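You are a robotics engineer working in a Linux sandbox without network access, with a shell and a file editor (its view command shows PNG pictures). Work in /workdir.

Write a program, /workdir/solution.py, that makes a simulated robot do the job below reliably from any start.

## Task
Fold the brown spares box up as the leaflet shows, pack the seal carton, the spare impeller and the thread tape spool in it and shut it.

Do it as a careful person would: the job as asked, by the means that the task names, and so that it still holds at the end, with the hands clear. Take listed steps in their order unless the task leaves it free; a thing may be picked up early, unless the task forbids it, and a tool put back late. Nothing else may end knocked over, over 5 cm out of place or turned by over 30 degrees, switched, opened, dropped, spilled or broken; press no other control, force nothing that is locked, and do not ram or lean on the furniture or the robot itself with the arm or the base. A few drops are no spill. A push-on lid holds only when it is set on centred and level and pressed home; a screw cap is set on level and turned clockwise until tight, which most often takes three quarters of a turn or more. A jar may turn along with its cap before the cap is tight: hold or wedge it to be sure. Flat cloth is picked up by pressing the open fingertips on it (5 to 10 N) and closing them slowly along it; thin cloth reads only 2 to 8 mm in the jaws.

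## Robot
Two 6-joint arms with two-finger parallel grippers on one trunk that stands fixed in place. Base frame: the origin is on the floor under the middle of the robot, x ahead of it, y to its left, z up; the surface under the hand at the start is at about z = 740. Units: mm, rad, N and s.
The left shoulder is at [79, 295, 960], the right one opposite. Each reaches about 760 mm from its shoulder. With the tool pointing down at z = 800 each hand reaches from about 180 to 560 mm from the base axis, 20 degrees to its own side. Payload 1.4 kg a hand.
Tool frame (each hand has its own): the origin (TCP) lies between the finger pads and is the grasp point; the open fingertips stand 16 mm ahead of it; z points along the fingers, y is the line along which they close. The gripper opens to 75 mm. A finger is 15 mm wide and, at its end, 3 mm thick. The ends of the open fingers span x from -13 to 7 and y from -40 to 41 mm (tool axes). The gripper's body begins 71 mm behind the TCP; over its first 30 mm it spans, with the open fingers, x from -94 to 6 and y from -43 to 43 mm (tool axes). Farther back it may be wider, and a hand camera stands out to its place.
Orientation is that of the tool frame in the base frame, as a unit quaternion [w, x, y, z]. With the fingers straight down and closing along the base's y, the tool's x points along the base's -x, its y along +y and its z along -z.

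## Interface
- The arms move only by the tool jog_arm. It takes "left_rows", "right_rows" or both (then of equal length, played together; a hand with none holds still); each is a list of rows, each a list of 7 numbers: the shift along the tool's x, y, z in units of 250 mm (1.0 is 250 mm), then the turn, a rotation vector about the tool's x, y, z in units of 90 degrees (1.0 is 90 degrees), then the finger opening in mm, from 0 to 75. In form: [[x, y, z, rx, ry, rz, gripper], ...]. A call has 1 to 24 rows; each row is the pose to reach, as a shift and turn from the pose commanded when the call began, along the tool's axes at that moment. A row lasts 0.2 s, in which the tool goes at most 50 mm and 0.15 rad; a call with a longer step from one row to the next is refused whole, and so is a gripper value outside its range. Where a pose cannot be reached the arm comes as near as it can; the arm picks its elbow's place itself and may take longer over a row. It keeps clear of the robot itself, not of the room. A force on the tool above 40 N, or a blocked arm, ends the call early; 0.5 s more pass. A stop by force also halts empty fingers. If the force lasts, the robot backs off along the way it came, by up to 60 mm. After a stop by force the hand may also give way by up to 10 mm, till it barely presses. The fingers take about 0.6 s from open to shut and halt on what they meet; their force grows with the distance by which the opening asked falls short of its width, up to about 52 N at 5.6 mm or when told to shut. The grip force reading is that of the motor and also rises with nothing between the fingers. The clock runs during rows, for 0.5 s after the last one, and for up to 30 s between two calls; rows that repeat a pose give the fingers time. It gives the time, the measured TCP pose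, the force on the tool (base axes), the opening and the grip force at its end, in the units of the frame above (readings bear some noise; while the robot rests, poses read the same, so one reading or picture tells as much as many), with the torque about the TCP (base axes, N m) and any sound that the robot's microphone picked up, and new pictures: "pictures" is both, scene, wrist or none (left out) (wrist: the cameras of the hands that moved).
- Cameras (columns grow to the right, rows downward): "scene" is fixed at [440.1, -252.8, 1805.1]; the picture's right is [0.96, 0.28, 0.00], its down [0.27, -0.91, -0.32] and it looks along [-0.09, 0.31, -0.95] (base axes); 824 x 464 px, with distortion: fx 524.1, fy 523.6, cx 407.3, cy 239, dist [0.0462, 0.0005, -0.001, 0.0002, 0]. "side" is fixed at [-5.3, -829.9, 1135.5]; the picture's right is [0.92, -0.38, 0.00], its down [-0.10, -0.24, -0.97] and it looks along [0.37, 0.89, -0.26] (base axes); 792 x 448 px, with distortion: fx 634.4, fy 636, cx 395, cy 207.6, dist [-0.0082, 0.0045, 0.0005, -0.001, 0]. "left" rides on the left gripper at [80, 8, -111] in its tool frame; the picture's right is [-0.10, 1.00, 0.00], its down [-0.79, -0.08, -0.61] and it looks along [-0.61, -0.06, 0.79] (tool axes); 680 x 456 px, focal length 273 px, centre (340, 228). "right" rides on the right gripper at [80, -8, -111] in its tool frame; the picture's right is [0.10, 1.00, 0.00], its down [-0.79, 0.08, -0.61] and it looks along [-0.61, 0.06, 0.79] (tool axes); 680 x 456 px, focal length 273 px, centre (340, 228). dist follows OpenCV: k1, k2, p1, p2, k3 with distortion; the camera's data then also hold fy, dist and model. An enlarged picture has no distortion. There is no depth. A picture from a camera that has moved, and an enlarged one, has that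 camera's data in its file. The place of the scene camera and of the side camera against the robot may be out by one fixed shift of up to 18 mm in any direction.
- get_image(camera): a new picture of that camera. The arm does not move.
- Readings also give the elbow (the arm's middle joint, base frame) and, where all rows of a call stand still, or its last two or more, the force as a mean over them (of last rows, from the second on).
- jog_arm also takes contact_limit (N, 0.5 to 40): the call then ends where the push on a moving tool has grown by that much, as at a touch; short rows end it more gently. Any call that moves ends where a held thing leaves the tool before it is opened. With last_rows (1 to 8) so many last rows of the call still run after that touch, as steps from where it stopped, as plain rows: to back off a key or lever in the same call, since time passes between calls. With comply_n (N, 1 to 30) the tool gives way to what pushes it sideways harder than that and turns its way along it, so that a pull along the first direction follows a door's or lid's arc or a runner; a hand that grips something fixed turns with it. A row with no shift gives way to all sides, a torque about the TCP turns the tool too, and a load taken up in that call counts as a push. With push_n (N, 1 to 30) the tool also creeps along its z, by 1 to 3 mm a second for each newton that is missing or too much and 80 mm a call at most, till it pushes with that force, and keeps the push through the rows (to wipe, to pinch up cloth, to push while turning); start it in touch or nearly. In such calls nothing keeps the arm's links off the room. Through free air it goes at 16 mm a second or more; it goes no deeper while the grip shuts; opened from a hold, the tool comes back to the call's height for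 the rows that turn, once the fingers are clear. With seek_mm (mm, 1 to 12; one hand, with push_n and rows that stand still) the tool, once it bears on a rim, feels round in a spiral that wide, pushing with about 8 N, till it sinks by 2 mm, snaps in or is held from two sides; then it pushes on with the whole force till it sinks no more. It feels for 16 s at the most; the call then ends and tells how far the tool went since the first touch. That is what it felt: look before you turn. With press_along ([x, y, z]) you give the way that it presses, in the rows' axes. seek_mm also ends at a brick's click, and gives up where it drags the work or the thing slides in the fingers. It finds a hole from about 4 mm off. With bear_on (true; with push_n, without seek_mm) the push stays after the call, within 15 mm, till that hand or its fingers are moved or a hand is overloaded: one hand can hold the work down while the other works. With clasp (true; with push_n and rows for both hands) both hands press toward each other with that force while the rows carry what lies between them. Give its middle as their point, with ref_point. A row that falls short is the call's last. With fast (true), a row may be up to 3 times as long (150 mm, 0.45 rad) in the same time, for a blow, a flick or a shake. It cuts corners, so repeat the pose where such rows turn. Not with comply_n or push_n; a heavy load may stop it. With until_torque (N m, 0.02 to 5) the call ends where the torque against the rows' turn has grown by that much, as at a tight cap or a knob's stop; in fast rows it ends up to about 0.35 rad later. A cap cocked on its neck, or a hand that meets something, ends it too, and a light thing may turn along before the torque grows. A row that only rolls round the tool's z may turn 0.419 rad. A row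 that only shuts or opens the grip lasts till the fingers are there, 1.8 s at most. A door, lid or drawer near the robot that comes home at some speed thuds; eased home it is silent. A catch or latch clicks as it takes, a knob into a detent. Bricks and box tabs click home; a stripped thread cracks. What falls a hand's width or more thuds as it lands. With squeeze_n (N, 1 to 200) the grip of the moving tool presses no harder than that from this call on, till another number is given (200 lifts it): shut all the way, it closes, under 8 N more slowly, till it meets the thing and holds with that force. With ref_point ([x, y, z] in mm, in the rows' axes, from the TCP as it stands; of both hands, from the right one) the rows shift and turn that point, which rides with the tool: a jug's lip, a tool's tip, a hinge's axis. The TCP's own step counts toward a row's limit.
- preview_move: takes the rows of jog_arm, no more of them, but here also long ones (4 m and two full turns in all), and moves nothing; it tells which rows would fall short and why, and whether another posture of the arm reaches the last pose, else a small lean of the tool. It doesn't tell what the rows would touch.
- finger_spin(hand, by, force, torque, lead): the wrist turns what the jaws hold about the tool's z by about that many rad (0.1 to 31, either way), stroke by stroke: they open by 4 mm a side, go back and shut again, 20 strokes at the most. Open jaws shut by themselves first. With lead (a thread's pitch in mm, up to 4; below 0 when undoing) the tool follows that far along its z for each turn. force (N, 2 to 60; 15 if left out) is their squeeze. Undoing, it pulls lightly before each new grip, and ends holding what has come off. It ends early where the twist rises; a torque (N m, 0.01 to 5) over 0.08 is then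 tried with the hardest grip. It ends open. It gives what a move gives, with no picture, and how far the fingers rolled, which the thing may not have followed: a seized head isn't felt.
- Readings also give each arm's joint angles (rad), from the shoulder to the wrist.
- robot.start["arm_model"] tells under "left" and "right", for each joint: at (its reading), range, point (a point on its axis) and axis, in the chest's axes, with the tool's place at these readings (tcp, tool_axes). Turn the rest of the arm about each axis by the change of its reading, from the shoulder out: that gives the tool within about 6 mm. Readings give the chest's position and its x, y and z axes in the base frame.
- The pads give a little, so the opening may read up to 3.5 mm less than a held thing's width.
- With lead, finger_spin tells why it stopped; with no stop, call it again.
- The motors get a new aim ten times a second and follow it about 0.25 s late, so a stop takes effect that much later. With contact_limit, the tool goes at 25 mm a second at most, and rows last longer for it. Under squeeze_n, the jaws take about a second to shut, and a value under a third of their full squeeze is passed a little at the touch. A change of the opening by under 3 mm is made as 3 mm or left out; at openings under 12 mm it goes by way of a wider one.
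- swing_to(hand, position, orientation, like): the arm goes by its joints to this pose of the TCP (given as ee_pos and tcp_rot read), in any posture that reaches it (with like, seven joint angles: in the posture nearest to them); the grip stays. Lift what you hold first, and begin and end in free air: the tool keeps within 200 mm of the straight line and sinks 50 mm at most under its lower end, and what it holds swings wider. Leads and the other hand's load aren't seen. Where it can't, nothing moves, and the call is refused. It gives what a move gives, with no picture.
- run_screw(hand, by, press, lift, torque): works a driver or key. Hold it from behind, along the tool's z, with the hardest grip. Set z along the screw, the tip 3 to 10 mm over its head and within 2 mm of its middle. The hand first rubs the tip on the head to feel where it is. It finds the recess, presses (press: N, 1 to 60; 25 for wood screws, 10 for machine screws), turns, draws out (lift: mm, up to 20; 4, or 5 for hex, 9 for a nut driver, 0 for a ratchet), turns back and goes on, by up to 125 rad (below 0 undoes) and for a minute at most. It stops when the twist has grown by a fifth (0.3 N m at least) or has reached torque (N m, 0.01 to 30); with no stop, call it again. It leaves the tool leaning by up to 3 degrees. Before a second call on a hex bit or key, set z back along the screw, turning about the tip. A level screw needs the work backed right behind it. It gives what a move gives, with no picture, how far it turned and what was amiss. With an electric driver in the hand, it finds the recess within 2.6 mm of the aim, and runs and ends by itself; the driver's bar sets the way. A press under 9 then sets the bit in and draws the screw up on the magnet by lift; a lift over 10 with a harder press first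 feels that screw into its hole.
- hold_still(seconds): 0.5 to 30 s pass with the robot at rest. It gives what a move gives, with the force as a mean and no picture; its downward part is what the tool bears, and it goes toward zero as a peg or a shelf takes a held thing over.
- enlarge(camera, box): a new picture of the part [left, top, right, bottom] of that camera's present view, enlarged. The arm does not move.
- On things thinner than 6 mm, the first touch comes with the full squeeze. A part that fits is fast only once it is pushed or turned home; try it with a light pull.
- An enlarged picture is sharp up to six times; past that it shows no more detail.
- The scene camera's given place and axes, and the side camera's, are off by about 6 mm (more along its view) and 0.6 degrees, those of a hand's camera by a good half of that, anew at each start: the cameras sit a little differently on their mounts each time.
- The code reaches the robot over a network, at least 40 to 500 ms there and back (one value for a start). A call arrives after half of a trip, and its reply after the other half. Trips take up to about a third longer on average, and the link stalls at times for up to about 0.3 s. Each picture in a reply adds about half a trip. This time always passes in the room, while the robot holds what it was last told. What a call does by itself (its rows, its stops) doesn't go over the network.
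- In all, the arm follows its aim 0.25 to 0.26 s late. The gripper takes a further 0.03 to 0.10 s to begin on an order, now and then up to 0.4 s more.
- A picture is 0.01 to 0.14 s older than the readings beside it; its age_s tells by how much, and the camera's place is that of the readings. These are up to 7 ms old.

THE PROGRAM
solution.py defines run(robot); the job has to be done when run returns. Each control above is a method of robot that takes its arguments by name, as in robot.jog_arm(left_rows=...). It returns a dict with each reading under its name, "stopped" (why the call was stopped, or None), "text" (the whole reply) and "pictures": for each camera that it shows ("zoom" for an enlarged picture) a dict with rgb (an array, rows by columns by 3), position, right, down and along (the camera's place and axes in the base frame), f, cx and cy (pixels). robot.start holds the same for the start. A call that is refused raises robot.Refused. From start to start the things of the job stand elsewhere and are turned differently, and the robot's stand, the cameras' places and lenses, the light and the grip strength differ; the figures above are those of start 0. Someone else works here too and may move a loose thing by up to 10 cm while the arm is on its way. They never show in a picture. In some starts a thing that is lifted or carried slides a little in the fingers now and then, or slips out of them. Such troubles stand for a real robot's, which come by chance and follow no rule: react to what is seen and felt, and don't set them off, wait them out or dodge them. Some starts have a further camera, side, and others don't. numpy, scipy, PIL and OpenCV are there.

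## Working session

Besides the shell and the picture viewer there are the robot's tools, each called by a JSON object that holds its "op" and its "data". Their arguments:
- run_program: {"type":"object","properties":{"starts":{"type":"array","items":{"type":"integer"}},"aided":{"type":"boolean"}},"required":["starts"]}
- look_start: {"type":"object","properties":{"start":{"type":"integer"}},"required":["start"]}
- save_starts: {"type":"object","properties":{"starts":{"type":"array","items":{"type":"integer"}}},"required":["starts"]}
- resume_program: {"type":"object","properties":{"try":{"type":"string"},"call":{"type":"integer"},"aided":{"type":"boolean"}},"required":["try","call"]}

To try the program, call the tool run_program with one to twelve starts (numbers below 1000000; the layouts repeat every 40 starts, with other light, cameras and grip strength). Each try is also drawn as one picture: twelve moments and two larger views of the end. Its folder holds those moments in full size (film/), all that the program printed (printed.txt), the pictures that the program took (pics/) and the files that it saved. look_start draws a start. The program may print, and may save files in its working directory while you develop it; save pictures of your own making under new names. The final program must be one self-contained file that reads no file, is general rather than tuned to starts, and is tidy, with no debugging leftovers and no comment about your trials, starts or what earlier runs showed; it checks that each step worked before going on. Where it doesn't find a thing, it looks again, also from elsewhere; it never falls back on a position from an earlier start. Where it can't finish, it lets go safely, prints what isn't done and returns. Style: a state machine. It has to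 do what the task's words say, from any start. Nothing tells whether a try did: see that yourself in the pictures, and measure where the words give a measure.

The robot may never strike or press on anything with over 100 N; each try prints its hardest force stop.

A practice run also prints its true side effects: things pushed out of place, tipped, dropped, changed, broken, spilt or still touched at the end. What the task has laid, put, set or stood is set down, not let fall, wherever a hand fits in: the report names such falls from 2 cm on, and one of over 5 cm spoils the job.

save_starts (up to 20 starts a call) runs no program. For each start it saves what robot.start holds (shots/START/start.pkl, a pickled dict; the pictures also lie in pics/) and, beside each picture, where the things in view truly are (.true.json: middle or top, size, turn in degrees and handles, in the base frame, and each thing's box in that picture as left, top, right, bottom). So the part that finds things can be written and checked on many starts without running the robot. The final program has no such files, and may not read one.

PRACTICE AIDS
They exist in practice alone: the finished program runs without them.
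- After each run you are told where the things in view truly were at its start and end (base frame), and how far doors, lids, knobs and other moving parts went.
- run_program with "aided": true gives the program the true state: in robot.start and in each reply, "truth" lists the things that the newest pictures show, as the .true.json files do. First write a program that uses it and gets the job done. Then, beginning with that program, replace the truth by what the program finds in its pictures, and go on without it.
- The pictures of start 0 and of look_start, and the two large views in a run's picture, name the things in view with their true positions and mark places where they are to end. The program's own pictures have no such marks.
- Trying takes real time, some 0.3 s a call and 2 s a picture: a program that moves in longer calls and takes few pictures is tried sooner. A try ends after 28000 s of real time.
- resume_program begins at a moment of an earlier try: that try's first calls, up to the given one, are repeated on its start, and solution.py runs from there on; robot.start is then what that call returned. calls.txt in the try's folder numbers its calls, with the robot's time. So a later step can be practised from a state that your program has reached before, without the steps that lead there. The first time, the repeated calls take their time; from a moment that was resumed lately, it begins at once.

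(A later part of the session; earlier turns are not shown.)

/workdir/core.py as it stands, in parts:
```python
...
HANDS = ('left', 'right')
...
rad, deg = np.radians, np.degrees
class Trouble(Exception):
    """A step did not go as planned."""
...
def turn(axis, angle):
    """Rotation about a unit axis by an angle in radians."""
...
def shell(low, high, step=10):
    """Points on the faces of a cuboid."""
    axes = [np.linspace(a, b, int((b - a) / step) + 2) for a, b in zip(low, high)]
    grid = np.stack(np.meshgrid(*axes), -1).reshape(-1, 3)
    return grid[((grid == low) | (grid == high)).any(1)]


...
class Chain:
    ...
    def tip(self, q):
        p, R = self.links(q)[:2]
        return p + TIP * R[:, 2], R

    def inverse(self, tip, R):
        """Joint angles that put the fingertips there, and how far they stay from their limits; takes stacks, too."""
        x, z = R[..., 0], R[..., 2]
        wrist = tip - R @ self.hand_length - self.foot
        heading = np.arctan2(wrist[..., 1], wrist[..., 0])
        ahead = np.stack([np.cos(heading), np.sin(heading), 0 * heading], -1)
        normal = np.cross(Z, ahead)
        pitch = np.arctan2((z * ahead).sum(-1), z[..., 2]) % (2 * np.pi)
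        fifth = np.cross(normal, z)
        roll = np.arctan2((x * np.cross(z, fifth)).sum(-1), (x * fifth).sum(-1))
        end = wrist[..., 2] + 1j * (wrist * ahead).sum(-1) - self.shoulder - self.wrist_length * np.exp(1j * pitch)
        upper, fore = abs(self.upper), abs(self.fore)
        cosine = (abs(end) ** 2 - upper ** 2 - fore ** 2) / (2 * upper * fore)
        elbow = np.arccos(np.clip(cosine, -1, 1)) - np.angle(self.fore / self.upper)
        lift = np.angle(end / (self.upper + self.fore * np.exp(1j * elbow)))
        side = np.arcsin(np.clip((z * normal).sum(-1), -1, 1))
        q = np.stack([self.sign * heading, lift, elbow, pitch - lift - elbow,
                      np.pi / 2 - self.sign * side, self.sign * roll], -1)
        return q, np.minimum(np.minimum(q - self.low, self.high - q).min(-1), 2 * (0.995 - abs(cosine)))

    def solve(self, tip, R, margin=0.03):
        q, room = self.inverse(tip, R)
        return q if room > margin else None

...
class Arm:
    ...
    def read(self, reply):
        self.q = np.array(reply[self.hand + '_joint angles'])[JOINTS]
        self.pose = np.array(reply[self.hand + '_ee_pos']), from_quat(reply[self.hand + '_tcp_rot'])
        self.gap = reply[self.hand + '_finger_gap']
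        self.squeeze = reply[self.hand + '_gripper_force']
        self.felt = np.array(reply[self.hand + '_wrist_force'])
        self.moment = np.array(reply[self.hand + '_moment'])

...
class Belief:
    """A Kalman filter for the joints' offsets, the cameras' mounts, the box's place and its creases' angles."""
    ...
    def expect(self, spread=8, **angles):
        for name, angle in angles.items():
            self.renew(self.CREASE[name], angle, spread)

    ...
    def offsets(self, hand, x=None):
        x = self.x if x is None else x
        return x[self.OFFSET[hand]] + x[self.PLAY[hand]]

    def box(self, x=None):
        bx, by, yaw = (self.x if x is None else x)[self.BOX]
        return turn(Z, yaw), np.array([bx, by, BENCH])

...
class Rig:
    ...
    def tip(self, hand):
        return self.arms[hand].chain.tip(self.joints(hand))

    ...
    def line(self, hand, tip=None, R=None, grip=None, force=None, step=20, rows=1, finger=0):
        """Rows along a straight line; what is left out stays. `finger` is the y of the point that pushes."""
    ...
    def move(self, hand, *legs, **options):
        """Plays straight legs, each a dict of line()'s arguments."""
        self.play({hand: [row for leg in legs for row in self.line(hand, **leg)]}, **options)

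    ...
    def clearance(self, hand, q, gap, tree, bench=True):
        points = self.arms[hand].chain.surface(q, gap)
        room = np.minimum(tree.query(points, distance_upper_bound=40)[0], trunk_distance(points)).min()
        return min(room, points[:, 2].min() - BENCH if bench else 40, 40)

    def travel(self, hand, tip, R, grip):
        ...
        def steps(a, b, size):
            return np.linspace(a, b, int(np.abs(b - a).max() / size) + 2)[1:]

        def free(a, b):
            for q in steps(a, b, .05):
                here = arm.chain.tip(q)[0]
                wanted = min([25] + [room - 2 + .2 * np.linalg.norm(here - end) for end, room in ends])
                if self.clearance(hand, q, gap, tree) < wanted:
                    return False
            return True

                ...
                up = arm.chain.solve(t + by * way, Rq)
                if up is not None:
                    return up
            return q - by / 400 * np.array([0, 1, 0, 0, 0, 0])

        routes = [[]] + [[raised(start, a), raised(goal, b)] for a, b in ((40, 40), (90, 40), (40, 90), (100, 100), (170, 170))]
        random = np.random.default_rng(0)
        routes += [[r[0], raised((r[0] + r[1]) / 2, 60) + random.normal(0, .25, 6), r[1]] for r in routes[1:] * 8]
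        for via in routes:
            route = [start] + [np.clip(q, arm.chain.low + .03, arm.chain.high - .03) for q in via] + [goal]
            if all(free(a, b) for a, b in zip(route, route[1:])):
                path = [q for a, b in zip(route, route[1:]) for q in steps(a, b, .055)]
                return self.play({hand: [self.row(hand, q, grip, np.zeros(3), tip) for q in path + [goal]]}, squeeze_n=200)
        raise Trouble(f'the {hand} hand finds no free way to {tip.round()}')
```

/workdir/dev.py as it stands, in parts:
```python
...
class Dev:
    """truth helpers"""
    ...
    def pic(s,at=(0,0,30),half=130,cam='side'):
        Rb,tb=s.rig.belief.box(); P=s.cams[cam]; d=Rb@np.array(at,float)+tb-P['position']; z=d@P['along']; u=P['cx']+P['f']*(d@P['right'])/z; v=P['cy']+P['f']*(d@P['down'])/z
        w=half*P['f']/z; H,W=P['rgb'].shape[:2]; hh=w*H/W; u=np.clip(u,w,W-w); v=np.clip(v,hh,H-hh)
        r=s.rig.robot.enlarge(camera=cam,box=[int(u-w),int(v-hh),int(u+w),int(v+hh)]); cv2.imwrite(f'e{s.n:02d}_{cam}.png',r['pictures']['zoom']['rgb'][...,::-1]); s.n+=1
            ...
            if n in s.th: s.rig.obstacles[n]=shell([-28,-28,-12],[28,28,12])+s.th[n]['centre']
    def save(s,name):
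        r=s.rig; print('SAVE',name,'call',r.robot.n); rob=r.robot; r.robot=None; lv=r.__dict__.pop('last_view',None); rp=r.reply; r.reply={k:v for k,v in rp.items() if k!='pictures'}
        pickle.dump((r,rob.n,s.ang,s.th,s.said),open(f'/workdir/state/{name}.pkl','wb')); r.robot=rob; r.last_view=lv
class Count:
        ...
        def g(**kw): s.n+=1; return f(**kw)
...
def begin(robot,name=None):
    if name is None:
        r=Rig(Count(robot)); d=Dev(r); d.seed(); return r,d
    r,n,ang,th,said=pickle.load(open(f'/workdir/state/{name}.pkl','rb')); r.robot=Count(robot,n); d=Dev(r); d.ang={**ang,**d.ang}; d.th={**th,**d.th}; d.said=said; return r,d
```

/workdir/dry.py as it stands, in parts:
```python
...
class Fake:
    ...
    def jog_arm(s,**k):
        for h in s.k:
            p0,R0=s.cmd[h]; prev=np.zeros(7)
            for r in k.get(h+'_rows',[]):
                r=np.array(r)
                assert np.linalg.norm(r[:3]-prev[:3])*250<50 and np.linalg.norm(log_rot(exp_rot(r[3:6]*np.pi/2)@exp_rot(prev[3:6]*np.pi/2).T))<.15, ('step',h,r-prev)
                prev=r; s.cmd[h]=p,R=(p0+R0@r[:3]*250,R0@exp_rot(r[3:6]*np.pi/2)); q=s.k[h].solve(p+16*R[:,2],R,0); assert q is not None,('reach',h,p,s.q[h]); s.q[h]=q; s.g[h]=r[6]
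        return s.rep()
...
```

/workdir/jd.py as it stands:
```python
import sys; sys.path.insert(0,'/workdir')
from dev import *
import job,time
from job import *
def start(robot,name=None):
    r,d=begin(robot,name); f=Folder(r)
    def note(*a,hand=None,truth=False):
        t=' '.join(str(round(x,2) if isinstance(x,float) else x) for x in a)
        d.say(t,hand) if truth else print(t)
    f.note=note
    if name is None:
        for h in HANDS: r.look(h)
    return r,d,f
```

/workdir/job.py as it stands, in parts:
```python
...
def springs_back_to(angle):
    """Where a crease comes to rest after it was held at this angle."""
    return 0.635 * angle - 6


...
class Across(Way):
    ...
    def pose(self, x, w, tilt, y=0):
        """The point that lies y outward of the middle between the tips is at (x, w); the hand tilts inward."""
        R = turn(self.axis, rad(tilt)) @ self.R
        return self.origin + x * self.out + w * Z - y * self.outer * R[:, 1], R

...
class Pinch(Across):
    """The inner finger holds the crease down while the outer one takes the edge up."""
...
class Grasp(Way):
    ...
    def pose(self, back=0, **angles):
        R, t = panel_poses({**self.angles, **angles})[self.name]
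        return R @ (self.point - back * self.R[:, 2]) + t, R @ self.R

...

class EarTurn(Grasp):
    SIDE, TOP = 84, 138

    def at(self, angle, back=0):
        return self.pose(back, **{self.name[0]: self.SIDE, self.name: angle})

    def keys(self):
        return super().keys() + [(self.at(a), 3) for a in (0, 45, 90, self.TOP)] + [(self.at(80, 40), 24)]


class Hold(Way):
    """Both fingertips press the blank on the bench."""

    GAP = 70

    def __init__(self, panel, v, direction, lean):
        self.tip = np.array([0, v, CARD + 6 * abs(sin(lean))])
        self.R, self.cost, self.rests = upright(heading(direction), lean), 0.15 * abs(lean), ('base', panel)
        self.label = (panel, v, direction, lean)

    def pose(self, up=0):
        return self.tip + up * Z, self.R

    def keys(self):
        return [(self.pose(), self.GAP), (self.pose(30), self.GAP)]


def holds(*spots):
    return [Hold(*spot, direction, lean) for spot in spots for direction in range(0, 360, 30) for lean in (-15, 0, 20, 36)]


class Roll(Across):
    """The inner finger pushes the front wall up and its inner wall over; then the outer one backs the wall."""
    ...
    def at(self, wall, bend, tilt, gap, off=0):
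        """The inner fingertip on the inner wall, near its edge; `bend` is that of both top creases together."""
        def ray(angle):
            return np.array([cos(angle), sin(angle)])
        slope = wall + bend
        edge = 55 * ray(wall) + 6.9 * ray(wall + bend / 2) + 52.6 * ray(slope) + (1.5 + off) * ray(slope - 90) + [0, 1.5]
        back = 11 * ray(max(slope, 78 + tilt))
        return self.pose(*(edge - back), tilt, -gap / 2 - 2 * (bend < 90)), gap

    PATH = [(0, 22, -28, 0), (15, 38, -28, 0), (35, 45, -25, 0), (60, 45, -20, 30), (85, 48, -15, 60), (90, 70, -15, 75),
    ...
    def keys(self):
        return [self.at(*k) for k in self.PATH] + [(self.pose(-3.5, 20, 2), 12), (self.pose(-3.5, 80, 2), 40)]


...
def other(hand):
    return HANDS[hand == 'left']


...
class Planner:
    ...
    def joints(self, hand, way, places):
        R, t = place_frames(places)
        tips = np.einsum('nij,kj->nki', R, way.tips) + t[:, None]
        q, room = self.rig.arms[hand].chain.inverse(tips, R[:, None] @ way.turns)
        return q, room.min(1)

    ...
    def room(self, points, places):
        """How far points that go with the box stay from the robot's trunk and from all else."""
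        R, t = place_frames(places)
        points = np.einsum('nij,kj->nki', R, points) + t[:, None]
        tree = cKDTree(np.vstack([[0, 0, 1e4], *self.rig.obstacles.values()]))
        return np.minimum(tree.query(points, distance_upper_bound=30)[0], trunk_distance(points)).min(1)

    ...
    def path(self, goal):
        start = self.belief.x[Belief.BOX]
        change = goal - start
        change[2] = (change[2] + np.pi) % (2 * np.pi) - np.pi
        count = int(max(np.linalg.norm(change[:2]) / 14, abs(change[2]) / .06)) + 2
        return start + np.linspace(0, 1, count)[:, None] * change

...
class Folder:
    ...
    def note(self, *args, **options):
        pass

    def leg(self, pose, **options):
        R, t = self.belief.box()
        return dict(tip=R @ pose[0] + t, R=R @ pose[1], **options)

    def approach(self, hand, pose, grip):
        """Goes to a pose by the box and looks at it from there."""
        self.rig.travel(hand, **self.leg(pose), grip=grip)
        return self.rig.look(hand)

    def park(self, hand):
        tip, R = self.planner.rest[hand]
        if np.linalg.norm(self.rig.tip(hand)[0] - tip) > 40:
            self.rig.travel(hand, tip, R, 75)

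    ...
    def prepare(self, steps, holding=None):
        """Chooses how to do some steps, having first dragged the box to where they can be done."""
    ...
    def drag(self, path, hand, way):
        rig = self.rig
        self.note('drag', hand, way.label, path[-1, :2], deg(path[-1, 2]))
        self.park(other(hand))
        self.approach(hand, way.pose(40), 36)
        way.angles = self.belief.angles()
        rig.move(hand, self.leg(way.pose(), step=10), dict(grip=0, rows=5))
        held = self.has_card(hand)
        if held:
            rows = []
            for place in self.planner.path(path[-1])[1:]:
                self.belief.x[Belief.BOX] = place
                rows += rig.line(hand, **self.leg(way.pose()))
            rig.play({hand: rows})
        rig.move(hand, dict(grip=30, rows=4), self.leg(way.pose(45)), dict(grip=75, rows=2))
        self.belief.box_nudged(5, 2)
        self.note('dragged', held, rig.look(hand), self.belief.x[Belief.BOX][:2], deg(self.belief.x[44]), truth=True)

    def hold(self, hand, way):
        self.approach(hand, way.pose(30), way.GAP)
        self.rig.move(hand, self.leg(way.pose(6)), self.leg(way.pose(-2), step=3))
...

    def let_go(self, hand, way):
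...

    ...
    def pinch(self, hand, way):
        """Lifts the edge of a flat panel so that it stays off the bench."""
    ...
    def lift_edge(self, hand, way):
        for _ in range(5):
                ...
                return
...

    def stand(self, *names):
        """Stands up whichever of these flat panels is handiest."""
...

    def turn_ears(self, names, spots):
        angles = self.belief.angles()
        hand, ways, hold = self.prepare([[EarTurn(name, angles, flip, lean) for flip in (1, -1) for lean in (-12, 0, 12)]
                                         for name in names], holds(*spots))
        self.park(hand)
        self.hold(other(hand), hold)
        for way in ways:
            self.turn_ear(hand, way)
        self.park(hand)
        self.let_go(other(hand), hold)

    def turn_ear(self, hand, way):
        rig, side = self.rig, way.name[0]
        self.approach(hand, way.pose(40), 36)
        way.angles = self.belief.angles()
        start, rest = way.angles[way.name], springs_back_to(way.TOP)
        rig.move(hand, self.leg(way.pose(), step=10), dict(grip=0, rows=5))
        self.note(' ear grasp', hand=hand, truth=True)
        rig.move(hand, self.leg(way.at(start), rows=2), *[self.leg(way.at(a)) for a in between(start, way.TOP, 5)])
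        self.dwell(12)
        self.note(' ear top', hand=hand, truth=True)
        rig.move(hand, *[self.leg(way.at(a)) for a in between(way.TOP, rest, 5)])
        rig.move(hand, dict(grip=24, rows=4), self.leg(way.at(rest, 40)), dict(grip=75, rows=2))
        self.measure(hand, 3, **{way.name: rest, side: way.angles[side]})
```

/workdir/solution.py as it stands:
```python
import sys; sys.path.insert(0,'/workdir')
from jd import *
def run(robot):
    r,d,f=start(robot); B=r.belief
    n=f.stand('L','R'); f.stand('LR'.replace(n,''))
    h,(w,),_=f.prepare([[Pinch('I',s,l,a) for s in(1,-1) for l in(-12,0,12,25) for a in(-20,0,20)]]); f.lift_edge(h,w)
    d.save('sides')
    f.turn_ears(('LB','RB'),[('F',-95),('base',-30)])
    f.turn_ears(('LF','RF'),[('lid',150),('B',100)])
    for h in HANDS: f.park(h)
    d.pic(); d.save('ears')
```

```bash
cd /workdir; sed -i 's/s.g\[h\]=r\[6\]/s.g[h]=max(r[6],2)/' dry.py; time python dry.py 10 v
```

```text
calls 55 ["plan left [('R', -1, 25, 0)] None", "drag left ('R', 1, 14) [410.   5.] 40.0", "plan left [('L', 1, 12, 0)] None", "plan right [('I', 1, 0, 20)] None", '']Traceback (most recent call last):
  File "/workdir/dry.py", line 26, in <module>
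    with contextlib.redirect_stdout(f): runpy.run_path('/workdir/solution.py')['run'](F)
                                        ~~~~~~~~~~~~~~~~~~~~~~~~~~~~~~~~~~~~~~~~~~~~~^^^
  File "/workdir/solution.py", line 8, in run
    f.turn_ears(('LB','RB'),[('F',-95),('base',-30)])
    ~~~~~~~~~~~^^^^^^^^^^^^^^^^^^^^^^^^^^^^^^^^^^^^^^
  File "/workdir/job.py", line 491, in turn_ears
    hand, ways, hold = self.prepare([[EarTurn(name, angles, flip, lean) for flip in (1, -1) for lean in (-12, 0, 12)]
                       ~~~~~~~~~~~~^^^^^^^^^^^^^^^^^^^^^^^^^^^^^^^^^^^^^^^^^^^^^^^^^^^^^^^^^^^^^^^^^^^^^^^^^^^^^^^^^^
                                     for name in names], holds(*spots))
                                     ^^^^^^^^^^^^^^^^^^^^^^^^^^^^^^^^^^
  File "/workdir/job.py", line 371, in prepare
    raise Trouble('there is no place at which the hands reach the box')
core.Trouble: there is no place at which the hands reach the box

real	0m46.822s
user	0m46.647s
sys	0m0.372s
```

```bash
cd /workdir; python - <<'E'
s=open('job.py').read()
a=s.index("    def turn_ears("); b=s.index("    def turn_ear(self")
s=s[:a]+'''    def turn_an_ear(self, names):
        angles = self.belief.angles()
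        hand, (way,), hold = self.prepare([[EarTurn(name, angles, flip, lean) for name in names for flip in (1, -1)
                                            for lean in (-12, 0, 12)]], holds(('F', -95), ('B', 100), ('lid', 180)))
        self.park(hand)
        self.hold(other(hand), hold)
        self.turn_ear(hand, way)
        self.let_go(other(hand), hold)
        return way.name

'''+s[b:]
open('job.py','w').write(s)
E
cat > solution.py <<'E'
import sys; sys.path.insert(0,'/workdir')
from jd import *
def run(robot):
    r,d,f=start(robot); B=r.belief
    n=f.stand('L','R'); f.stand('LR'.replace(n,''))
    h,(w,),_=f.prepare([[Pinch('I',s,l,a) for s in(1,-1) for l in(-12,0,12,25) for a in(-20,0,20)]]); f.lift_edge(h,w)
    d.save('sides'); E=['LB','RB','LF','RF']
    while E: E.remove(f.turn_an_ear(E))
    for h in HANDS: f.park(h)
    d.pic(); d.save('ears')
E
time python dry.py 10 v
```

```text
calls 126 ["plan left [('R', -1, 25, 0)] None", "drag left ('R', 1, 14) [410.   5.] 40.0", "plan left [('L', 1, 12, 0)] None", "plan right [('I', 1, 0, 20)] None", "plan right [('LF', 1, 0)] ('lid', 180, 0, 0)", "plan left [('RB', 1, 0)] ('F', -95, 150, 0)", "drag right ('L', -1, 0) [330.   5.] 0.0", "plan right [('RF', -1, -12)] ('lid', 180, 180, 0)", "drag left ('L', 1, 0) [470. -45.] -50.0", "plan left [('LB', -1, 12)] ('F', -95, 180, 0)", '']
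real	0m20.674s
user	0m20.783s
sys	0m0.084s
```

{"op": "run_program", "data": {"starts": [10], "aided": true}}

```text
start 10: the program crashed; ended at 600 s after 234 calls; force stops 0; side effects: sp box is still touched; sp box front is still touched; picture: runs/037_start10/film.png
truly, at the start (base frame, mm): brown spares box middle [392.0, -16.0, 741.0], turned 45.0 degrees; seal carton middle [253.0, -260.0, 752.0], turned 23.0 degrees; brown spares box inside top [391.0, -15.0, 743.0], turned 45.0 degrees; spare impeller middle [469.0, -253.0, 751.0], turned -74.0 degrees; thread tape spool middle [620.0, -203.0, 749.0], turned -129.0 degrees; brown spares box left back ear middle [246.0, -31.0, 741.0], turned to 0.0 degrees (shut 90.0, open 0.0); brown spares box back wall middle [326.0, 50.0, 741.0], turned to -0.0 degrees (shut 90.0, open 0.0); brown spares box left front ear middle [377.0, -162.0, 741.0], turned to -0.0 degrees (shut 90.0, open 0.0); brown spares box left lid wing middle [188.0, 43.0, 741.0], turned to 0.0 degrees (shut 90.0, open 0.0); brown spares box lid middle [263.0, 113.0, 741.0], turned to -0.0 degrees (shut 90.0, open 0.0); brown spares box left side middle [311.0, -97.0, 741.0], turned to -0.0 degrees (shut 90.0, open 0.0); brown spares box lid flap middle [203.0, 173.0, 741.0], turned to 0.0 degrees (shut 90.0, open 0.0); brown spares box right back ear middle [407.0, 130.0, 741.0], turned to 0.0 degrees (shut 90.0, open 0.0); brown spares box right lid wing middle [333.0, 188.0, 741.0], turned to 0.0 degrees (shut 90.0, open 0.0); brown spares box front wall middle [459.0, -83.0, 741.0], turned to -0.0 degrees (shut 90.0, open 0.0); brown spares box wall top middle [481.0, -105.0, 741.0], turned to -0.0 degrees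 (shut 90.0, open 0.0)
truly, at the end (base frame, mm): brown spares box middle [415.0, -31.0, 741.0], turned -55.0 degrees; seal carton middle [253.0, -260.0, 752.0], turned 23.0 degrees; brown spares box inside top [417.0, -30.0, 743.0], turned -55.0 degrees; spare impeller middle [469.0, -253.0, 751.0], turned -74.0 degrees; thread tape spool middle [620.0, -203.0, 749.0], turned -129.0 degrees; brown spares box front wall middle [338.0, -86.0, 741.0], turned to -0.0 degrees (shut 90.0, open 0.0); brown spares box left front ear middle [322.0, -16.0, 776.0], turned to 81.4 degrees (shut 90.0, open 0.0); brown spares box back wall middle [492.0, 23.0, 741.0], turned to 0.0 degrees (shut 90.0, open 0.0); brown spares box left back ear middle [437.0, 99.0, 768.0], turned to 0.2 degrees (shut 90.0, open 0.0); brown spares box wall top middle [313.0, -104.0, 742.0], turned to 0.5 degrees (shut 90.0, open 0.0); brown spares box right front ear middle [401.0, -128.0, 778.0], turned to 81.4 degrees (shut 90.0, open 0.0); brown spares box lid middle [565.0, 75.0, 742.0], turned to -0.0 degrees (shut 90.0, open 0.0); brown spares box inner wall middle [289.0, -121.0, 748.0], turned to 14.3 degrees (shut 90.0, open 0.0); brown spares box left side middle [361.0, 46.0, 768.0], turned to 74.1 degrees (shut 90.0, open 0.0); brown spares box right back ear middle [512.0, -50.0, 778.0], turned to 81.4 degrees (shut 90.0, open 0.0); brown spares box left lid wing middle [508.0, 160.0, 742.0], turned to 0.1 degrees (shut 90.0, open 0.0)
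truly, parts that move: brown spares box left back ear turns from 90 (shut) to 0 (open) degrees: 0 at the start, 0 to 0.3 on the way, 0.2 at the end; brown spares box back wall turns from 90 (shut) to 0 (open) degrees: -0 at the start, -1 to 1.8 on the way, 0 at the end; brown spares box left front ear turns from 90 (shut) to 0 (open) degrees: -0 at the start, -0 to 137.5 on the way, 81.4 at the end; brown spares box left lid wing turns from 90 (shut) to 0 (open) degrees: 0 at the start, 0 to 0.1 on the way, 0.1 at the end; brown spares box lid turns from 90 (shut) to 0 (open) degrees: -0 at the start, -0.1 to 0.3 on the way, -0 at the end; brown spares box left side turns from 90 (shut) to 0 (open) degrees: -0 at the start, -0 to 126.1 on the way, 74.1 at the end; brown spares box lid flap turns from 90 (shut) to 0 (open) degrees: 0 at the start, 0 to 0 on the way, -0 at the end; brown spares box right back ear turns from 90 (shut) to 0 (open) degrees: 0 at the start, 0 to 137.8 on the way, 81.4 at the end
 [410, 5] 50.0
SAVE sides call 121
plan right [('LF', 1, 0)] ('lid', 180, 180, 0)
 ear grasp {'L': 71.7} [410, 5] 50.0 [-97.1 -95.6  34.7] F[-1.  -0.5  1.9] g2.0/51.8
 ear top {'LF': 137.5, 'L': 84.4} [410, 5] 50.0 [-69.6 -40.7  39.3] F[ 1.5 -1.5  1. ] g2.0/52.3
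 seen {'LF': '82+-3.0', 'L': '72+-3.0'} fit 0.84 {'LF': 81.6, 'L': 74.7} [410, 5] 50.0
drag right ('L', -1, 0) [370.   5.] 30.0
dragged True 0.6 [370.2   3.3] 30.4 {} [379, 5] 31.0
plan left [('RB', 1, 0)] ('F', -95, 150, 0)
 ear grasp {'T': 0.2} [379, 5] 31.0 [96.6 97.9 33.6] F[-0.3 -0.7  1.3] g2.2/51.8
 ear top {'RB': 137.8, 'R': 83.7} [379, 5] 31.0 [65.6 35.2 38. ] F[ 0.7 -3.5 -1.8] g2.2/52.0
 seen {'RB': '82+-3.0', 'R': '73+-1.2'} fit 0.99 {'RB': 81.5, 'R': 75.5} [379, 5] 31.0
drag left ('R', 1, 14) [270.   5.] 0.0
dragged True 0.84 [271.2   5.7] 0.17 {'R': 72.9} [276, 4] 0.0
plan right [('RF', -1, -12)] ('lid', 180, 240, 0)
 ear grasp {} [276, 4] 0.0 [ 95.2 -97.9  33.6] F[0.3 0.3 2.6] g2.0/51.9
 ear top {'R': 83.9, 'RF': 137.3} [276, 4] 0.0 [ 65.3 -36.5  39. ] F[-0.5 -1.   0.1] g2.0/52.0
 seen {'RF': '82+-3.0', 'R': '75+-1.1'} fit 0.93 {'R': 75.8, 'RF': 81.6} [276, 4] 0.0
drag right ('R', -1, -14) [450. -20.] -70.0
dragged True 0 [450. -20.] -70.01 {'R': 66.2} [415, -31] -55.0
plan left [('LB', -1, 12)] ('F', -95, 210, 0)
 ear grasp {} [415, -31] -55.0 [-92.6  99.3  36.7] F[-1.6 -0.8  0.5] g0.0/38.9
Traceback (most recent call last):
  File "solution.py", line 8, in run
    while E: E.remove(f.turn_an_ear(E))
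                      ~~~~~~~~~~~~~^^^
  File "/workdir/job.py", line 495, in turn_an_ear
    self.turn_ear(hand, way)
    ~~~~~~~~~~~~~^^^^^^^^^^^
  File "/workdir/job.py", line 506, in turn_ear
    rig.move(hand, self.leg(way.at(start), rows=2), *[self.leg(way.at(a)) for a in between(start, way.TOP, 5)])
    ~~~~~~~~^^^^^^^^^^^^^^^^^^^^^^^^^^^^^^^^^^^^^^^^^^^^^^^^^^^^^^^^^^^^^^^^^^^^^^^^^^^^^^^^^^^^^^^^^^^^^^^^^^^
  File "/workdir/core.py", line 617, in move
    self.play({hand: [row for leg in legs for row in self.line(hand, **leg)]}, **options)
    ~~~~~~~~~^^^^^^^^^^^^^^^^^^^^^^^^^^^^^^^^^^^^^^^^^^^^^^^^^^^^^^^^^^^^^^^^^^^^^^^^^^^^
  File "/workdir/core.py", line 612, in play
    raise Trouble(f'a move was stopped: {stop}')
core.Trouble: a move was stopped: out of reach
```

```bash
cd /workdir; grep -E "pinched|seen|SAVE" runs/037_start10/printed.txt | head -12
python - <<'E'
s=open('core.py').read()
s=s.replace("def inverse(self, tip, R):","def inverse(self, tip, R, offsets=0):")
s=s.replace("""        return q, np.minimum(np.minimum(q - self.low, self.high - q).min(-1), 2 * (0.995 - abs(cosine)))
""","""        room = np.minimum(q - offsets - self.low, self.high - q + offsets) * [1.5, 1.5, 1.5, 1.5, 1.5, 2.5]
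        return q, np.minimum(room.min(-1), 2 * (0.995 - abs(cosine)))
""").replace("def solve(self, tip, R, margin=0.03):","def solve(self, tip, R, margin=0.0):")
open('core.py','w').write(s)
s=open('job.py').read()
s=s.replace("R[:, None] @ way.turns)","R[:, None] @ way.turns, self.belief.offsets(hand))")
a=s.index("class EarTurn("); b=s.index("class Hold(")
s=s[:a]+'''class EarTurn(Grasp):
    """The jaws come down already turned a little; shutting them brings the ear there."""

    SIDE, FIRST, TOP = 84, 22, 138

    def at(self, angle, back=0):
        return self.pose(back, **{self.name[0]: self.SIDE, self.name: angle})

    def first(self, back=0):
        return self.pose(back, **{self.name: max(self.FIRST, self.angles[self.name])})

    def keys(self):
        return [(self.first(40), 62), (self.first(), 62), (self.at(80), 3), (self.at(self.TOP), 3), (self.at(80, 40), 24)]


'''+s[b:]
s=s.replace("""        self.approach(hand, way.pose(40), 36)
        way.angles = self.belief.angles()
        start, rest = way.angles[way.name], springs_back_to(way.TOP)
        rig.move(hand, self.leg(way.pose(), step=10), dict(grip=0, rows=5))
""","""        self.approach(hand, way.first(40), 62)
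        way.angles = self.belief.angles()
        start, rest = max(way.FIRST, way.angles[way.name]), springs_back_to(way.TOP)
        rig.move(hand, self.leg(way.first(), step=10), dict(grip=0, rows=7))
""").replace("        self.note(' ear grasp', hand=hand, truth=True)\n","").replace("        self.note(' ear top', hand=hand, truth=True)\n","")
s=s.replace("""        back = 11 * ray(max(slope, 78 + tilt))
        return self.pose(*(edge - back), tilt, -gap / 2 - 2 * (bend < 90)), gap
""","""        back = min(11, edge[1] - 6) * ray(max(slope, 102 + tilt))
        return self.pose(*(edge - back + [off, 0]), tilt, -gap / 2 - 1.5), gap
""").replace("(1.5 + off) * ray(slope - 90)","1.5 * ray(slope - 90)")
s+='''
    def roll(self):
        rig = self.rig
        hand, (way,), hold = self.prepare([[Roll(side, lean) for side in (1, -1) for lean in (-12, 0, 12, 25)]],
                                          holds(('B', 100), ('lid', 150)))
        self.park(hand)
        self.hold(other(hand), hold)
        path = np.array(way.PATH, float)
        self.approach(hand, way.at(0, 45, *path[0, 2:], 35)[0], 0)
        path[0, 1] = self.belief.angles()['I']
        rig.move(hand, self.leg(way.at(*path[0], 12)[0], step=8), self.leg(way.at(*path[0])[0], step=4))
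        for a, b in zip(path, path[1:]):
            rig.move(hand, *[self.leg(pose, grip=gap) for pose, gap in (way.at(*k) for k in np.linspace(a, b, 6)[1:])])
            self.note(' roll', b, self.belief.box()[0].T @ (rig.tip(hand)[0] - self.leg(way.at(*b)[0])['tip']), hand=hand, truth=True)
        return hand, way, hold
'''
open('job.py','w').write(s)
s=open('dev.py').read()
s=s.replace("    def save(s,name):","""    def leaflet(s,c,yaw): s.rig.obstacles['leaflet']=shell([-210,-96,-133],[210,96,133],15)@turn(Z,rad(yaw)).T+c
    def save(s,name):""")
open('dev.py','w').write(s)
E
cat > solution.py <<'E'
import sys; sys.path.insert(0,'/workdir')
from jd import *
def run(robot):
    r,d,f=start(robot,'sides'); B=r.belief; d.leaflet([688,129,873],-73)
    h,(w,),_=f.prepare([[Pinch('I',s,l,a) for s in(1,-1) for l in(-12,0,12,25) for a in(-20,0,20)]]); f.pinch(h,w)
    E=['LB','RB','LF','RF']
    while E: E.remove(f.turn_an_ear(E))
    for h in HANDS: f.park(h)
    d.pic(); d.save('ears')
    f.roll(); d.pic(); d.save('roll1')
E
time python dry.py 10 v
```

```text
pinched -3.0 2 [59.8, 56.2, 47.6] {'R': 6.2} [393, -16] 45.0
 seen {'R': '8+-2.0'} fit 1.00 {} [391, -18] 45.0
pinched -2.5 3 [65.2, 58.2, 51.2, 50.0] {'R': 50.6} [391, -18] 45.0
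 seen {'R': '23+-1.6'} fit 0.98 {'R': 22.6} [390, -19] 45.0
 seen {'R': '75+-3.0'} fit 0.97 {'R': 75.3} [390, -17] 45.0
pinched -3.0 2 [57.6, 50.8, 50.8, 50.6] {'L': 44.7} [411, 2] 50.0
 seen {'L': '18+-2.6'} fit 0.94 {'L': 18.4} [412, 4] 50.0
 seen {'L': '74+-2.2'} fit 0.88 {'L': 73.9} [412, 4] 50.0
pinched -3.5 1 [60.2, 54.8, 54.0, 48.4] {'T': 7.5, 'I': 38.0} [412, 4] 50.0
 seen {'I': '17+-1.9'} fit 0.89 {'T': -1.0, 'I': 14.0} [410, 5] 50.0
SAVE sides call 121
 seen {'LF': '82+-3.0', 'L': '72+-3.0'} fit 0.84 {'LF': 81.6, 'L': 74.7} [410, 5] 50.0
calls 13 ["plan right [('I', 1, 12, 20)] None", "plan right [('LF', 1, 0)] ('lid', 180, 180, 0)", '']Traceback (most recent call last):
  File "/workdir/dry.py", line 26, in <module>
    with contextlib.redirect_stdout(f): runpy.run_path('/workdir/solution.py')['run'](F)
                                        ~~~~~~~~~~~~~~~~~~~~~~~~~~~~~~~~~~~~~~~~~~~~~^^^
  File "/workdir/solution.py", line 7, in run
    while E: E.remove(f.turn_an_ear(E))
                      ~~~~~~~~~~~~~^^^
  File "/workdir/job.py", line 498, in turn_an_ear
    self.park(hand)
    ~~~~~~~~~^^^^^^
  File "/workdir/job.py", line 350, in park
    self.rig.travel(hand, tip, R, 75)
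    ~~~~~~~~~~~~~~~^^^^^^^^^^^^^^^^^^
  File "/workdir/core.py", line 669, in travel
    return self.play({hand: [self.row(hand, q, grip, np.zeros(3), tip) for q in path + [goal]]}, squeeze_n=200)
           ~~~~~~~~~^^^^^^^^^^^^^^^^^^^^^^^^^^^^^^^^^^^^^^^^^^^^^^^^^^^^^^^^^^^^^^^^^^^^^^^^^^^^^^^^^^^^^^^^^^^
  File "/workdir/core.py", line 603, in play
    self.take(self.robot.jog_arm(**call))
              ~~~~~~~~~~~~~~~~~~^^^^^^^^
  File "/workdir/dev.py", line 45, in g
    def g(**kw): s.n+=1; return f(**kw)
                                ~^^^^^^
  File "/workdir/dry.py", line 19, in jog_arm
    prev=r; s.cmd[h]=p,R=(p0+R0@r[:3]*250,R0@exp_rot(r[3:6]*np.pi/2)); q=s.k[h].solve(p+16*R[:,2],R,0); assert q is not None,('reach',h,p,s.q[h]); s.q[h]=q; s.g[h]=max(r[6],2)
                                                                                                               ^^^^^^^^^^^^^
AssertionError: ('reach', 'right', array([ 203.6, -312.3, 1032. ]), array([-0. , -0.2,  1.8,  1.5,  1.6,  0.2]))

real	0m0.954s
user	0m0.995s
sys	0m0.083s
```

```bash
cd /workdir; python - <<'E'
s=open('dev.py').read()
s=s.replace("r.robot=Count(robot,n); d=Dev(r);","r.robot=Count(robot,n)\n    if type(robot).__name__=='Fake':\n        for h,a in r.arms.items(): robot.cmd[h]=a.command; robot.q[h]=a.q; robot.g[h]=a.gap\n    d=Dev(r);")
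open('dev.py','w').write(s)
E
time python dry.py 10 v
```

```text
calls 38 ["plan right [('I', 1, 12, 20)] None", "plan right [('LF', 1, 0)] ('lid', 180, 180, 0)", "drag right ('L', 1, 0) [390.  30.] 40.0", "plan left [('RB', 1, 0)] ('F', -95, 150, 0)", '']Traceback (most recent call last):
  File "/workdir/dry.py", line 26, in <module>
    with contextlib.redirect_stdout(f): runpy.run_path('/workdir/solution.py')['run'](F)
                                        ~~~~~~~~~~~~~~~~~~~~~~~~~~~~~~~~~~~~~~~~~~~~~^^^
  File "/workdir/solution.py", line 7, in run
    while E: E.remove(f.turn_an_ear(E))
                      ~~~~~~~~~~~~~^^^
  File "/workdir/job.py", line 500, in turn_an_ear
    self.turn_ear(hand, way)
    ~~~~~~~~~~~~~^^^^^^^^^^^
  File "/workdir/job.py", line 506, in turn_ear
    self.approach(hand, way.first(40), 62)
    ~~~~~~~~~~~~~^^^^^^^^^^^^^^^^^^^^^^^^^
  File "/workdir/job.py", line 344, in approach
    self.rig.travel(hand, **self.leg(pose), grip=grip)
    ~~~~~~~~~~~~~~~^^^^^^^^^^^^^^^^^^^^^^^^^^^^^^^^^^^
  File "/workdir/core.py", line 670, in travel
    raise Trouble(f'the {hand} hand finds no free way to {tip.round()}')
core.Trouble: the left hand finds no free way to [402. 164. 817.]

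real	0m4.930s
user	0m5.088s
sys	0m0.044s
```

```bash
cd /workdir; python - <<'E'
s=open('core.py').read()
s=s.replace("        raise Trouble(f'the {hand} hand finds no free way","        print('DBG',ends,[[round(self.clearance(hand,q,gap,tree)) for a,b in zip(rt,rt[1:]) for q in steps(a,b,.2)] for rt in [[start]+v+[goal] for v in routes[:6]]])\n        raise Trouble(f'the {hand} hand finds no free way")
open('/tmp/core.py','w').write(s)
E
cp core.py /tmp/core_ok.py; cp /tmp/core.py core.py; sed -i "s/l\[:120\]/l[:700]/" dry.py; python dry.py 10 v 2>&1 | head -1; cp /tmp/core_ok.py core.py
```

```text
calls 38 ["plan right [('I', 1, 12, 20)] None", "plan right [('LF', 1, 0)] ('lid', 180, 180, 0)", "drag right ('L', 1, 0) [390.  30.] 40.0", "plan left [('RB', 1, 0)] ('F', -95, 150, 0)", 'DBG [(array([249.9, 479.9, 960. ]), 40), (array([401.4, 164.3, 816.7]), np.float64(24.52495783427567))] [[40, 40, 40, 9, 25], [40, 40, 40, 40, 18, 24, 25], [40, 40, 40, 40, 40, 18, 24, 25], [40, 40, 40, 40, 19, 40, 22, 25], [40, 40, 40, 40, 40, 22, 40, 24, 25], [40, 40, 40, 40, 40, 40, 40, 40, 34, 35, 25]]', '']
```

```bash
cd /workdir; python - <<'E'
s=open('core.py').read()
s=s.replace("        def free(a, b):","        def free(a, b, margin):").replace("wanted = min([25] + [room - 2 + .2 * np.linalg.norm(here - end) for end, room in ends])","wanted = min([margin] + [room - 2 + margin / 150 * np.linalg.norm(here - end) for end, room in ends])")
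s=s.replace("""        for via in routes:
""","""        for margin, via in [(25, via) for via in routes[:14]] + [(margin, via) for margin in (16, 9) for via in routes]:
""").replace("if all(free(a, b) for a, b","if all(free(a, b, margin) for a, b")
open('core.py','w').write(s)
E
time python dry.py 10 v
```

```text
calls 115 ["plan right [('I', 1, 12, 20)] None", "plan right [('LF', 1, 0)] ('lid', 180, 180, 0)", "drag right ('L', 1, 0) [390.  30.] 40.0", "plan left [('RB', 1, 0)] ('F', -95, 150, 0)", "drag left ('R', 1, 14) [290.  55.] 10.0", "plan right [('RF', -1, -12)] ('lid', 180, 240, 0)", "drag left ('R', 1, 14) [390.  55.] 80.0", "plan right [('LB', -1, 12)] ('F', -95, 180, 0)", "drag left ('R', 1, 0) [370.  55.] 50.0", "plan right [('F', 1, 25, 0)] ('B', 100, 0, 20)", '']
real	0m27.728s
user	0m27.836s
sys	0m0.084s
```

{"op": "resume_program", "data": {"try": "037_start10", "call": 121, "aided": true}}

```text
start 10: the program crashed; ended at 732 s after 154 calls; force stops 0; side effects: sp box lid is still touched; picture: runs/038_start10/film.png
truly, at the start (base frame, mm): brown spares box middle [392.0, -16.0, 741.0], turned 45.0 degrees; seal carton middle [253.0, -260.0, 752.0], turned 23.0 degrees; brown spares box inside top [391.0, -15.0, 743.0], turned 45.0 degrees; spare impeller middle [469.0, -253.0, 751.0], turned -74.0 degrees; thread tape spool middle [620.0, -203.0, 749.0], turned -129.0 degrees; brown spares box left back ear middle [246.0, -31.0, 741.0], turned to 0.0 degrees (shut 90.0, open 0.0); brown spares box back wall middle [326.0, 50.0, 741.0], turned to -0.0 degrees (shut 90.0, open 0.0); brown spares box left front ear middle [377.0, -162.0, 741.0], turned to -0.0 degrees (shut 90.0, open 0.0); brown spares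 box left lid wing middle [188.0, 43.0, 741.0], turned to 0.0 degrees (shut 90.0, open 0.0); brown spares box lid middle [263.0, 113.0, 741.0], turned to -0.0 degrees (shut 90.0, open 0.0); brown spares box left side middle [311.0, -97.0, 741.0], turned to -0.0 degrees (shut 90.0, open 0.0); brown spares box lid flap middle [203.0, 173.0, 741.0], turned to 0.0 degrees (shut 90.0, open 0.0); brown spares box right back ear middle [407.0, 130.0, 741.0], turned to 0.0 degrees (shut 90.0, open 0.0); brown spares box right lid wing middle [333.0, 188.0, 741.0], turned to 0.0 degrees (shut 90.0, open 0.0); brown spares box front wall middle [459.0, -83.0, 741.0], turned to -0.0 degrees (shut 90.0, open 0.0); brown spares box wall top middle [481.0, -105.0, 741.0], turned to -0.0 degrees (shut 90.0, open 0.0)
truly, at the end (base frame, mm): brown spares box middle [401.0, 32.0, 741.0], turned 51.0 degrees; seal carton middle [253.0, -260.0, 752.0], turned 23.0 degrees; brown spares box inside top [400.0, 33.0, 743.0], turned 51.0 degrees; spare impeller middle [469.0, -253.0, 751.0], turned -74.0 degrees; thread tape spool middle [620.0, -203.0, 749.0], turned -129.0 degrees; brown spares box lid middle [258.0, 146.0, 741.0], turned to 0.0 degrees (shut 90.0, open 0.0); brown spares box back wall middle [327.0, 91.0, 741.0], turned to -0.0 degrees (shut 90.0, open 0.0); brown spares box right back ear middle [389.0, 125.0, 775.0], turned to 81.3 degrees (shut 90.0, open 0.0); brown spares box left lid wing middle [192.0, 68.0, 742.0], turned to 0.1 degrees (shut 90.0, open 0.0); brown spares box right lid wing middle [319.0, 228.0, 742.0], turned to 0.3 degrees (shut 90.0, open 0.0); brown spares box left back ear middle [304.0, 19.0, 778.0], turned to 81.8 degrees (shut 90.0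, open 0.0); brown spares box lid flap middle [192.0, 199.0, 741.0], turned to 0.1 degrees (shut 90.0, open 0.0); brown spares box right side middle [459.0, 105.0, 768.0], turned to 75.5 degrees (shut 90.0, open 0.0); brown spares box left side middle [340.0, -44.0, 767.0], turned to 66.7 degrees (shut 90.0, open 0.0); brown spares box right front ear middle [495.0, 41.0, 775.0], turned to 81.7 degrees (shut 90.0, open 0.0); brown spares box left front ear middle [410.0, -65.0, 778.0], turned to 81.3 degrees (shut 90.0, open 0.0)
truly, parts that move: brown spares box left back ear turns from 90 (shut) to 0 (open) degrees: 0 at the start, 0 to 137.8 on the way, 81.8 at the end; brown spares box back wall turns from 90 (shut) to 0 (open) degrees: -0 at the start, -1 to 0.7 on the way, -0 at the end; brown spares box left front ear turns from 90 (shut) to 0 (open) degrees: -0 at the start, -0 to 137.2 on the way, 81.3 at the end; brown spares box left lid wing turns from 90 (shut) to 0 (open) degrees: 0 at the start, 0 to 0.1 on the way, 0.1 at the end; brown spares box lid turns from 90 (shut) to 0 (open) degrees: -0 at the start, -0.1 to 0.5 on the way, 0 at the end; brown spares box left side turns from 90 (shut) to 0 (open) degrees: -0 at the start, -0 to 126.1 on the way, 66.7 at the end; brown spares box lid flap turns from 90 (shut) to 0 (open) degrees: 0 at the start, 0 to 0.1 on the way, 0.1 at the end; brown spares box right back ear turns from 90 (shut) to 0 (open) degrees: 0 at the start, 0 to 137.5 on the way, 81.3 at the end
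plan right [('I', 1, 12, 20)] None
pinched -3.0 2 [49.6, 48.8, 48.4, 47.2] {'T': 4.8, 'I': 56.8} [412, 4] 50.0
 seen {'I': '31+-1.3'} fit 0.82 {'T': -0.2, 'I': 30.2} [411, 5] 50.0
plan right [('LF', 1, 0)] ('lid', 180, 180, 0)
 seen {'LF': '82+-3.0', 'L': '72+-3.0'} fit 0.84 {'LF': 81.5} [411, 5] 50.0
drag right ('L', 1, 0) [370.  30.] 40.0
dragged True 0.96 [372.5  31.5] 38.96 {'L': 69.8} [384, 29] 40.0
plan left [('RB', 1, 0)] ('F', -95, 150, 0)
 seen {'RB': '82+-3.0', 'R': '73+-1.2'} fit 0.99 {'RB': 81.4, 'R': 75.5} [384, 29] 41.0
drag left ('L', 1, 0) [370.  30.] -10.0
dragged True 0.84 [368.7  29.2] -8.7 {} [380, 21] -9.0
plan right [('RF', -1, -12)] ('lid', 180, 180, 0)
 seen {'RF': '82+-3.0', 'R': '74+-1.5'} fit 0.98 {'RF': 81.9} [380, 22] -9.0
drag left ('L', 1, -28) [390.  30.] 80.0
dragged True 0.87 [388.7  27.3] 79.64 {} [395, 29] 80.0
plan right [('LB', -1, 12)] ('F', -95, 180, 0)
 seen {'LB': '82+-3.0', 'L': '70+-3.0'} fit 0.80 {'LB': 81.9, 'L': 75.0, 'T': -3.1, 'I': 17.2} [395, 29] 80.0
SAVE ears call 259
drag right ('L', 1, 0) [390.  30.] 50.0
dragged True 0.96 [390.   32.4] 50.51 {'L': 66.7, 'T': -1.4, 'I': 23.5} [401, 32] 51.0
plan right [('F', 1, 25, 0)] ('lid', 150, 180, 0)
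Traceback (most recent call last):
  File "solution.py", line 10, in run
    f.roll(); d.pic(); d.save('roll1')
    ~~~~~~^^
  File "/workdir/job.py", line 523, in roll
    self.approach(hand, way.at(0, 45, *path[0, 2:], 35)[0], 0)
    ~~~~~~~~~~~~~^^^^^^^^^^^^^^^^^^^^^^^^^^^^^^^^^^^^^^^^^^^^^
  File "/workdir/job.py", line 344, in approach
    self.rig.travel(hand, **self.leg(pose), grip=grip)
    ~~~~~~~~~~~~~~~^^^^^^^^^^^^^^^^^^^^^^^^^^^^^^^^^^^
  File "/workdir/core.py", line 639, in travel
    raise Trouble(f'the {hand} hand cannot reach {tip.round()}')
core.Trouble: the right hand cannot reach [546. -94. 772.]
```

```bash
cd /workdir; python - <<'E'
s=open('job.py').read()
s=s.replace("return [self.at(*k) for k in self.PATH] +","return [self.at(0, 45, -28, 0, 25)] + [self.at(*k) for k in self.PATH] +").replace("*path[0, 2:], 35)","*path[0, 2:], 25)")
s=s.replace("('F', -95)","('F', -82)")
s=s.replace("""            rows = []
            for place in self.planner.path(path[-1])[1:]:
                self.belief.x[Belief.BOX] = place
                rows += rig.line(hand, **self.leg(way.pose()))
""","""            way.angles[way.name] = max(way.angles[way.name], 80)
            rows = rig.line(hand, **self.leg(way.pose()), rows=2)
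            for place in self.planner.path(path[-1])[1:]:
                self.belief.x[Belief.BOX] = place
                rows += rig.line(hand, **self.leg(way.pose()))
""")
open('job.py','w').write(s)
E
cat > solution.py <<'E'
import sys; sys.path.insert(0,'/workdir')
from jd import *
def run(robot):
    r,d,f=start(robot,'ears'); B=r.belief; B.expect(2,I=17,T=-3)
    f.roll(); d.pic(); d.save('roll1')
E
time python dry.py 10 v
```

```text
calls 21 ["drag left ('R', 1, 0) [370.  30.] 50.0", "plan right [('F', 1, 25, 0)] ('B', 100, 0, 20)", '']
real	0m1.138s
user	0m1.208s
sys	0m0.072s
```

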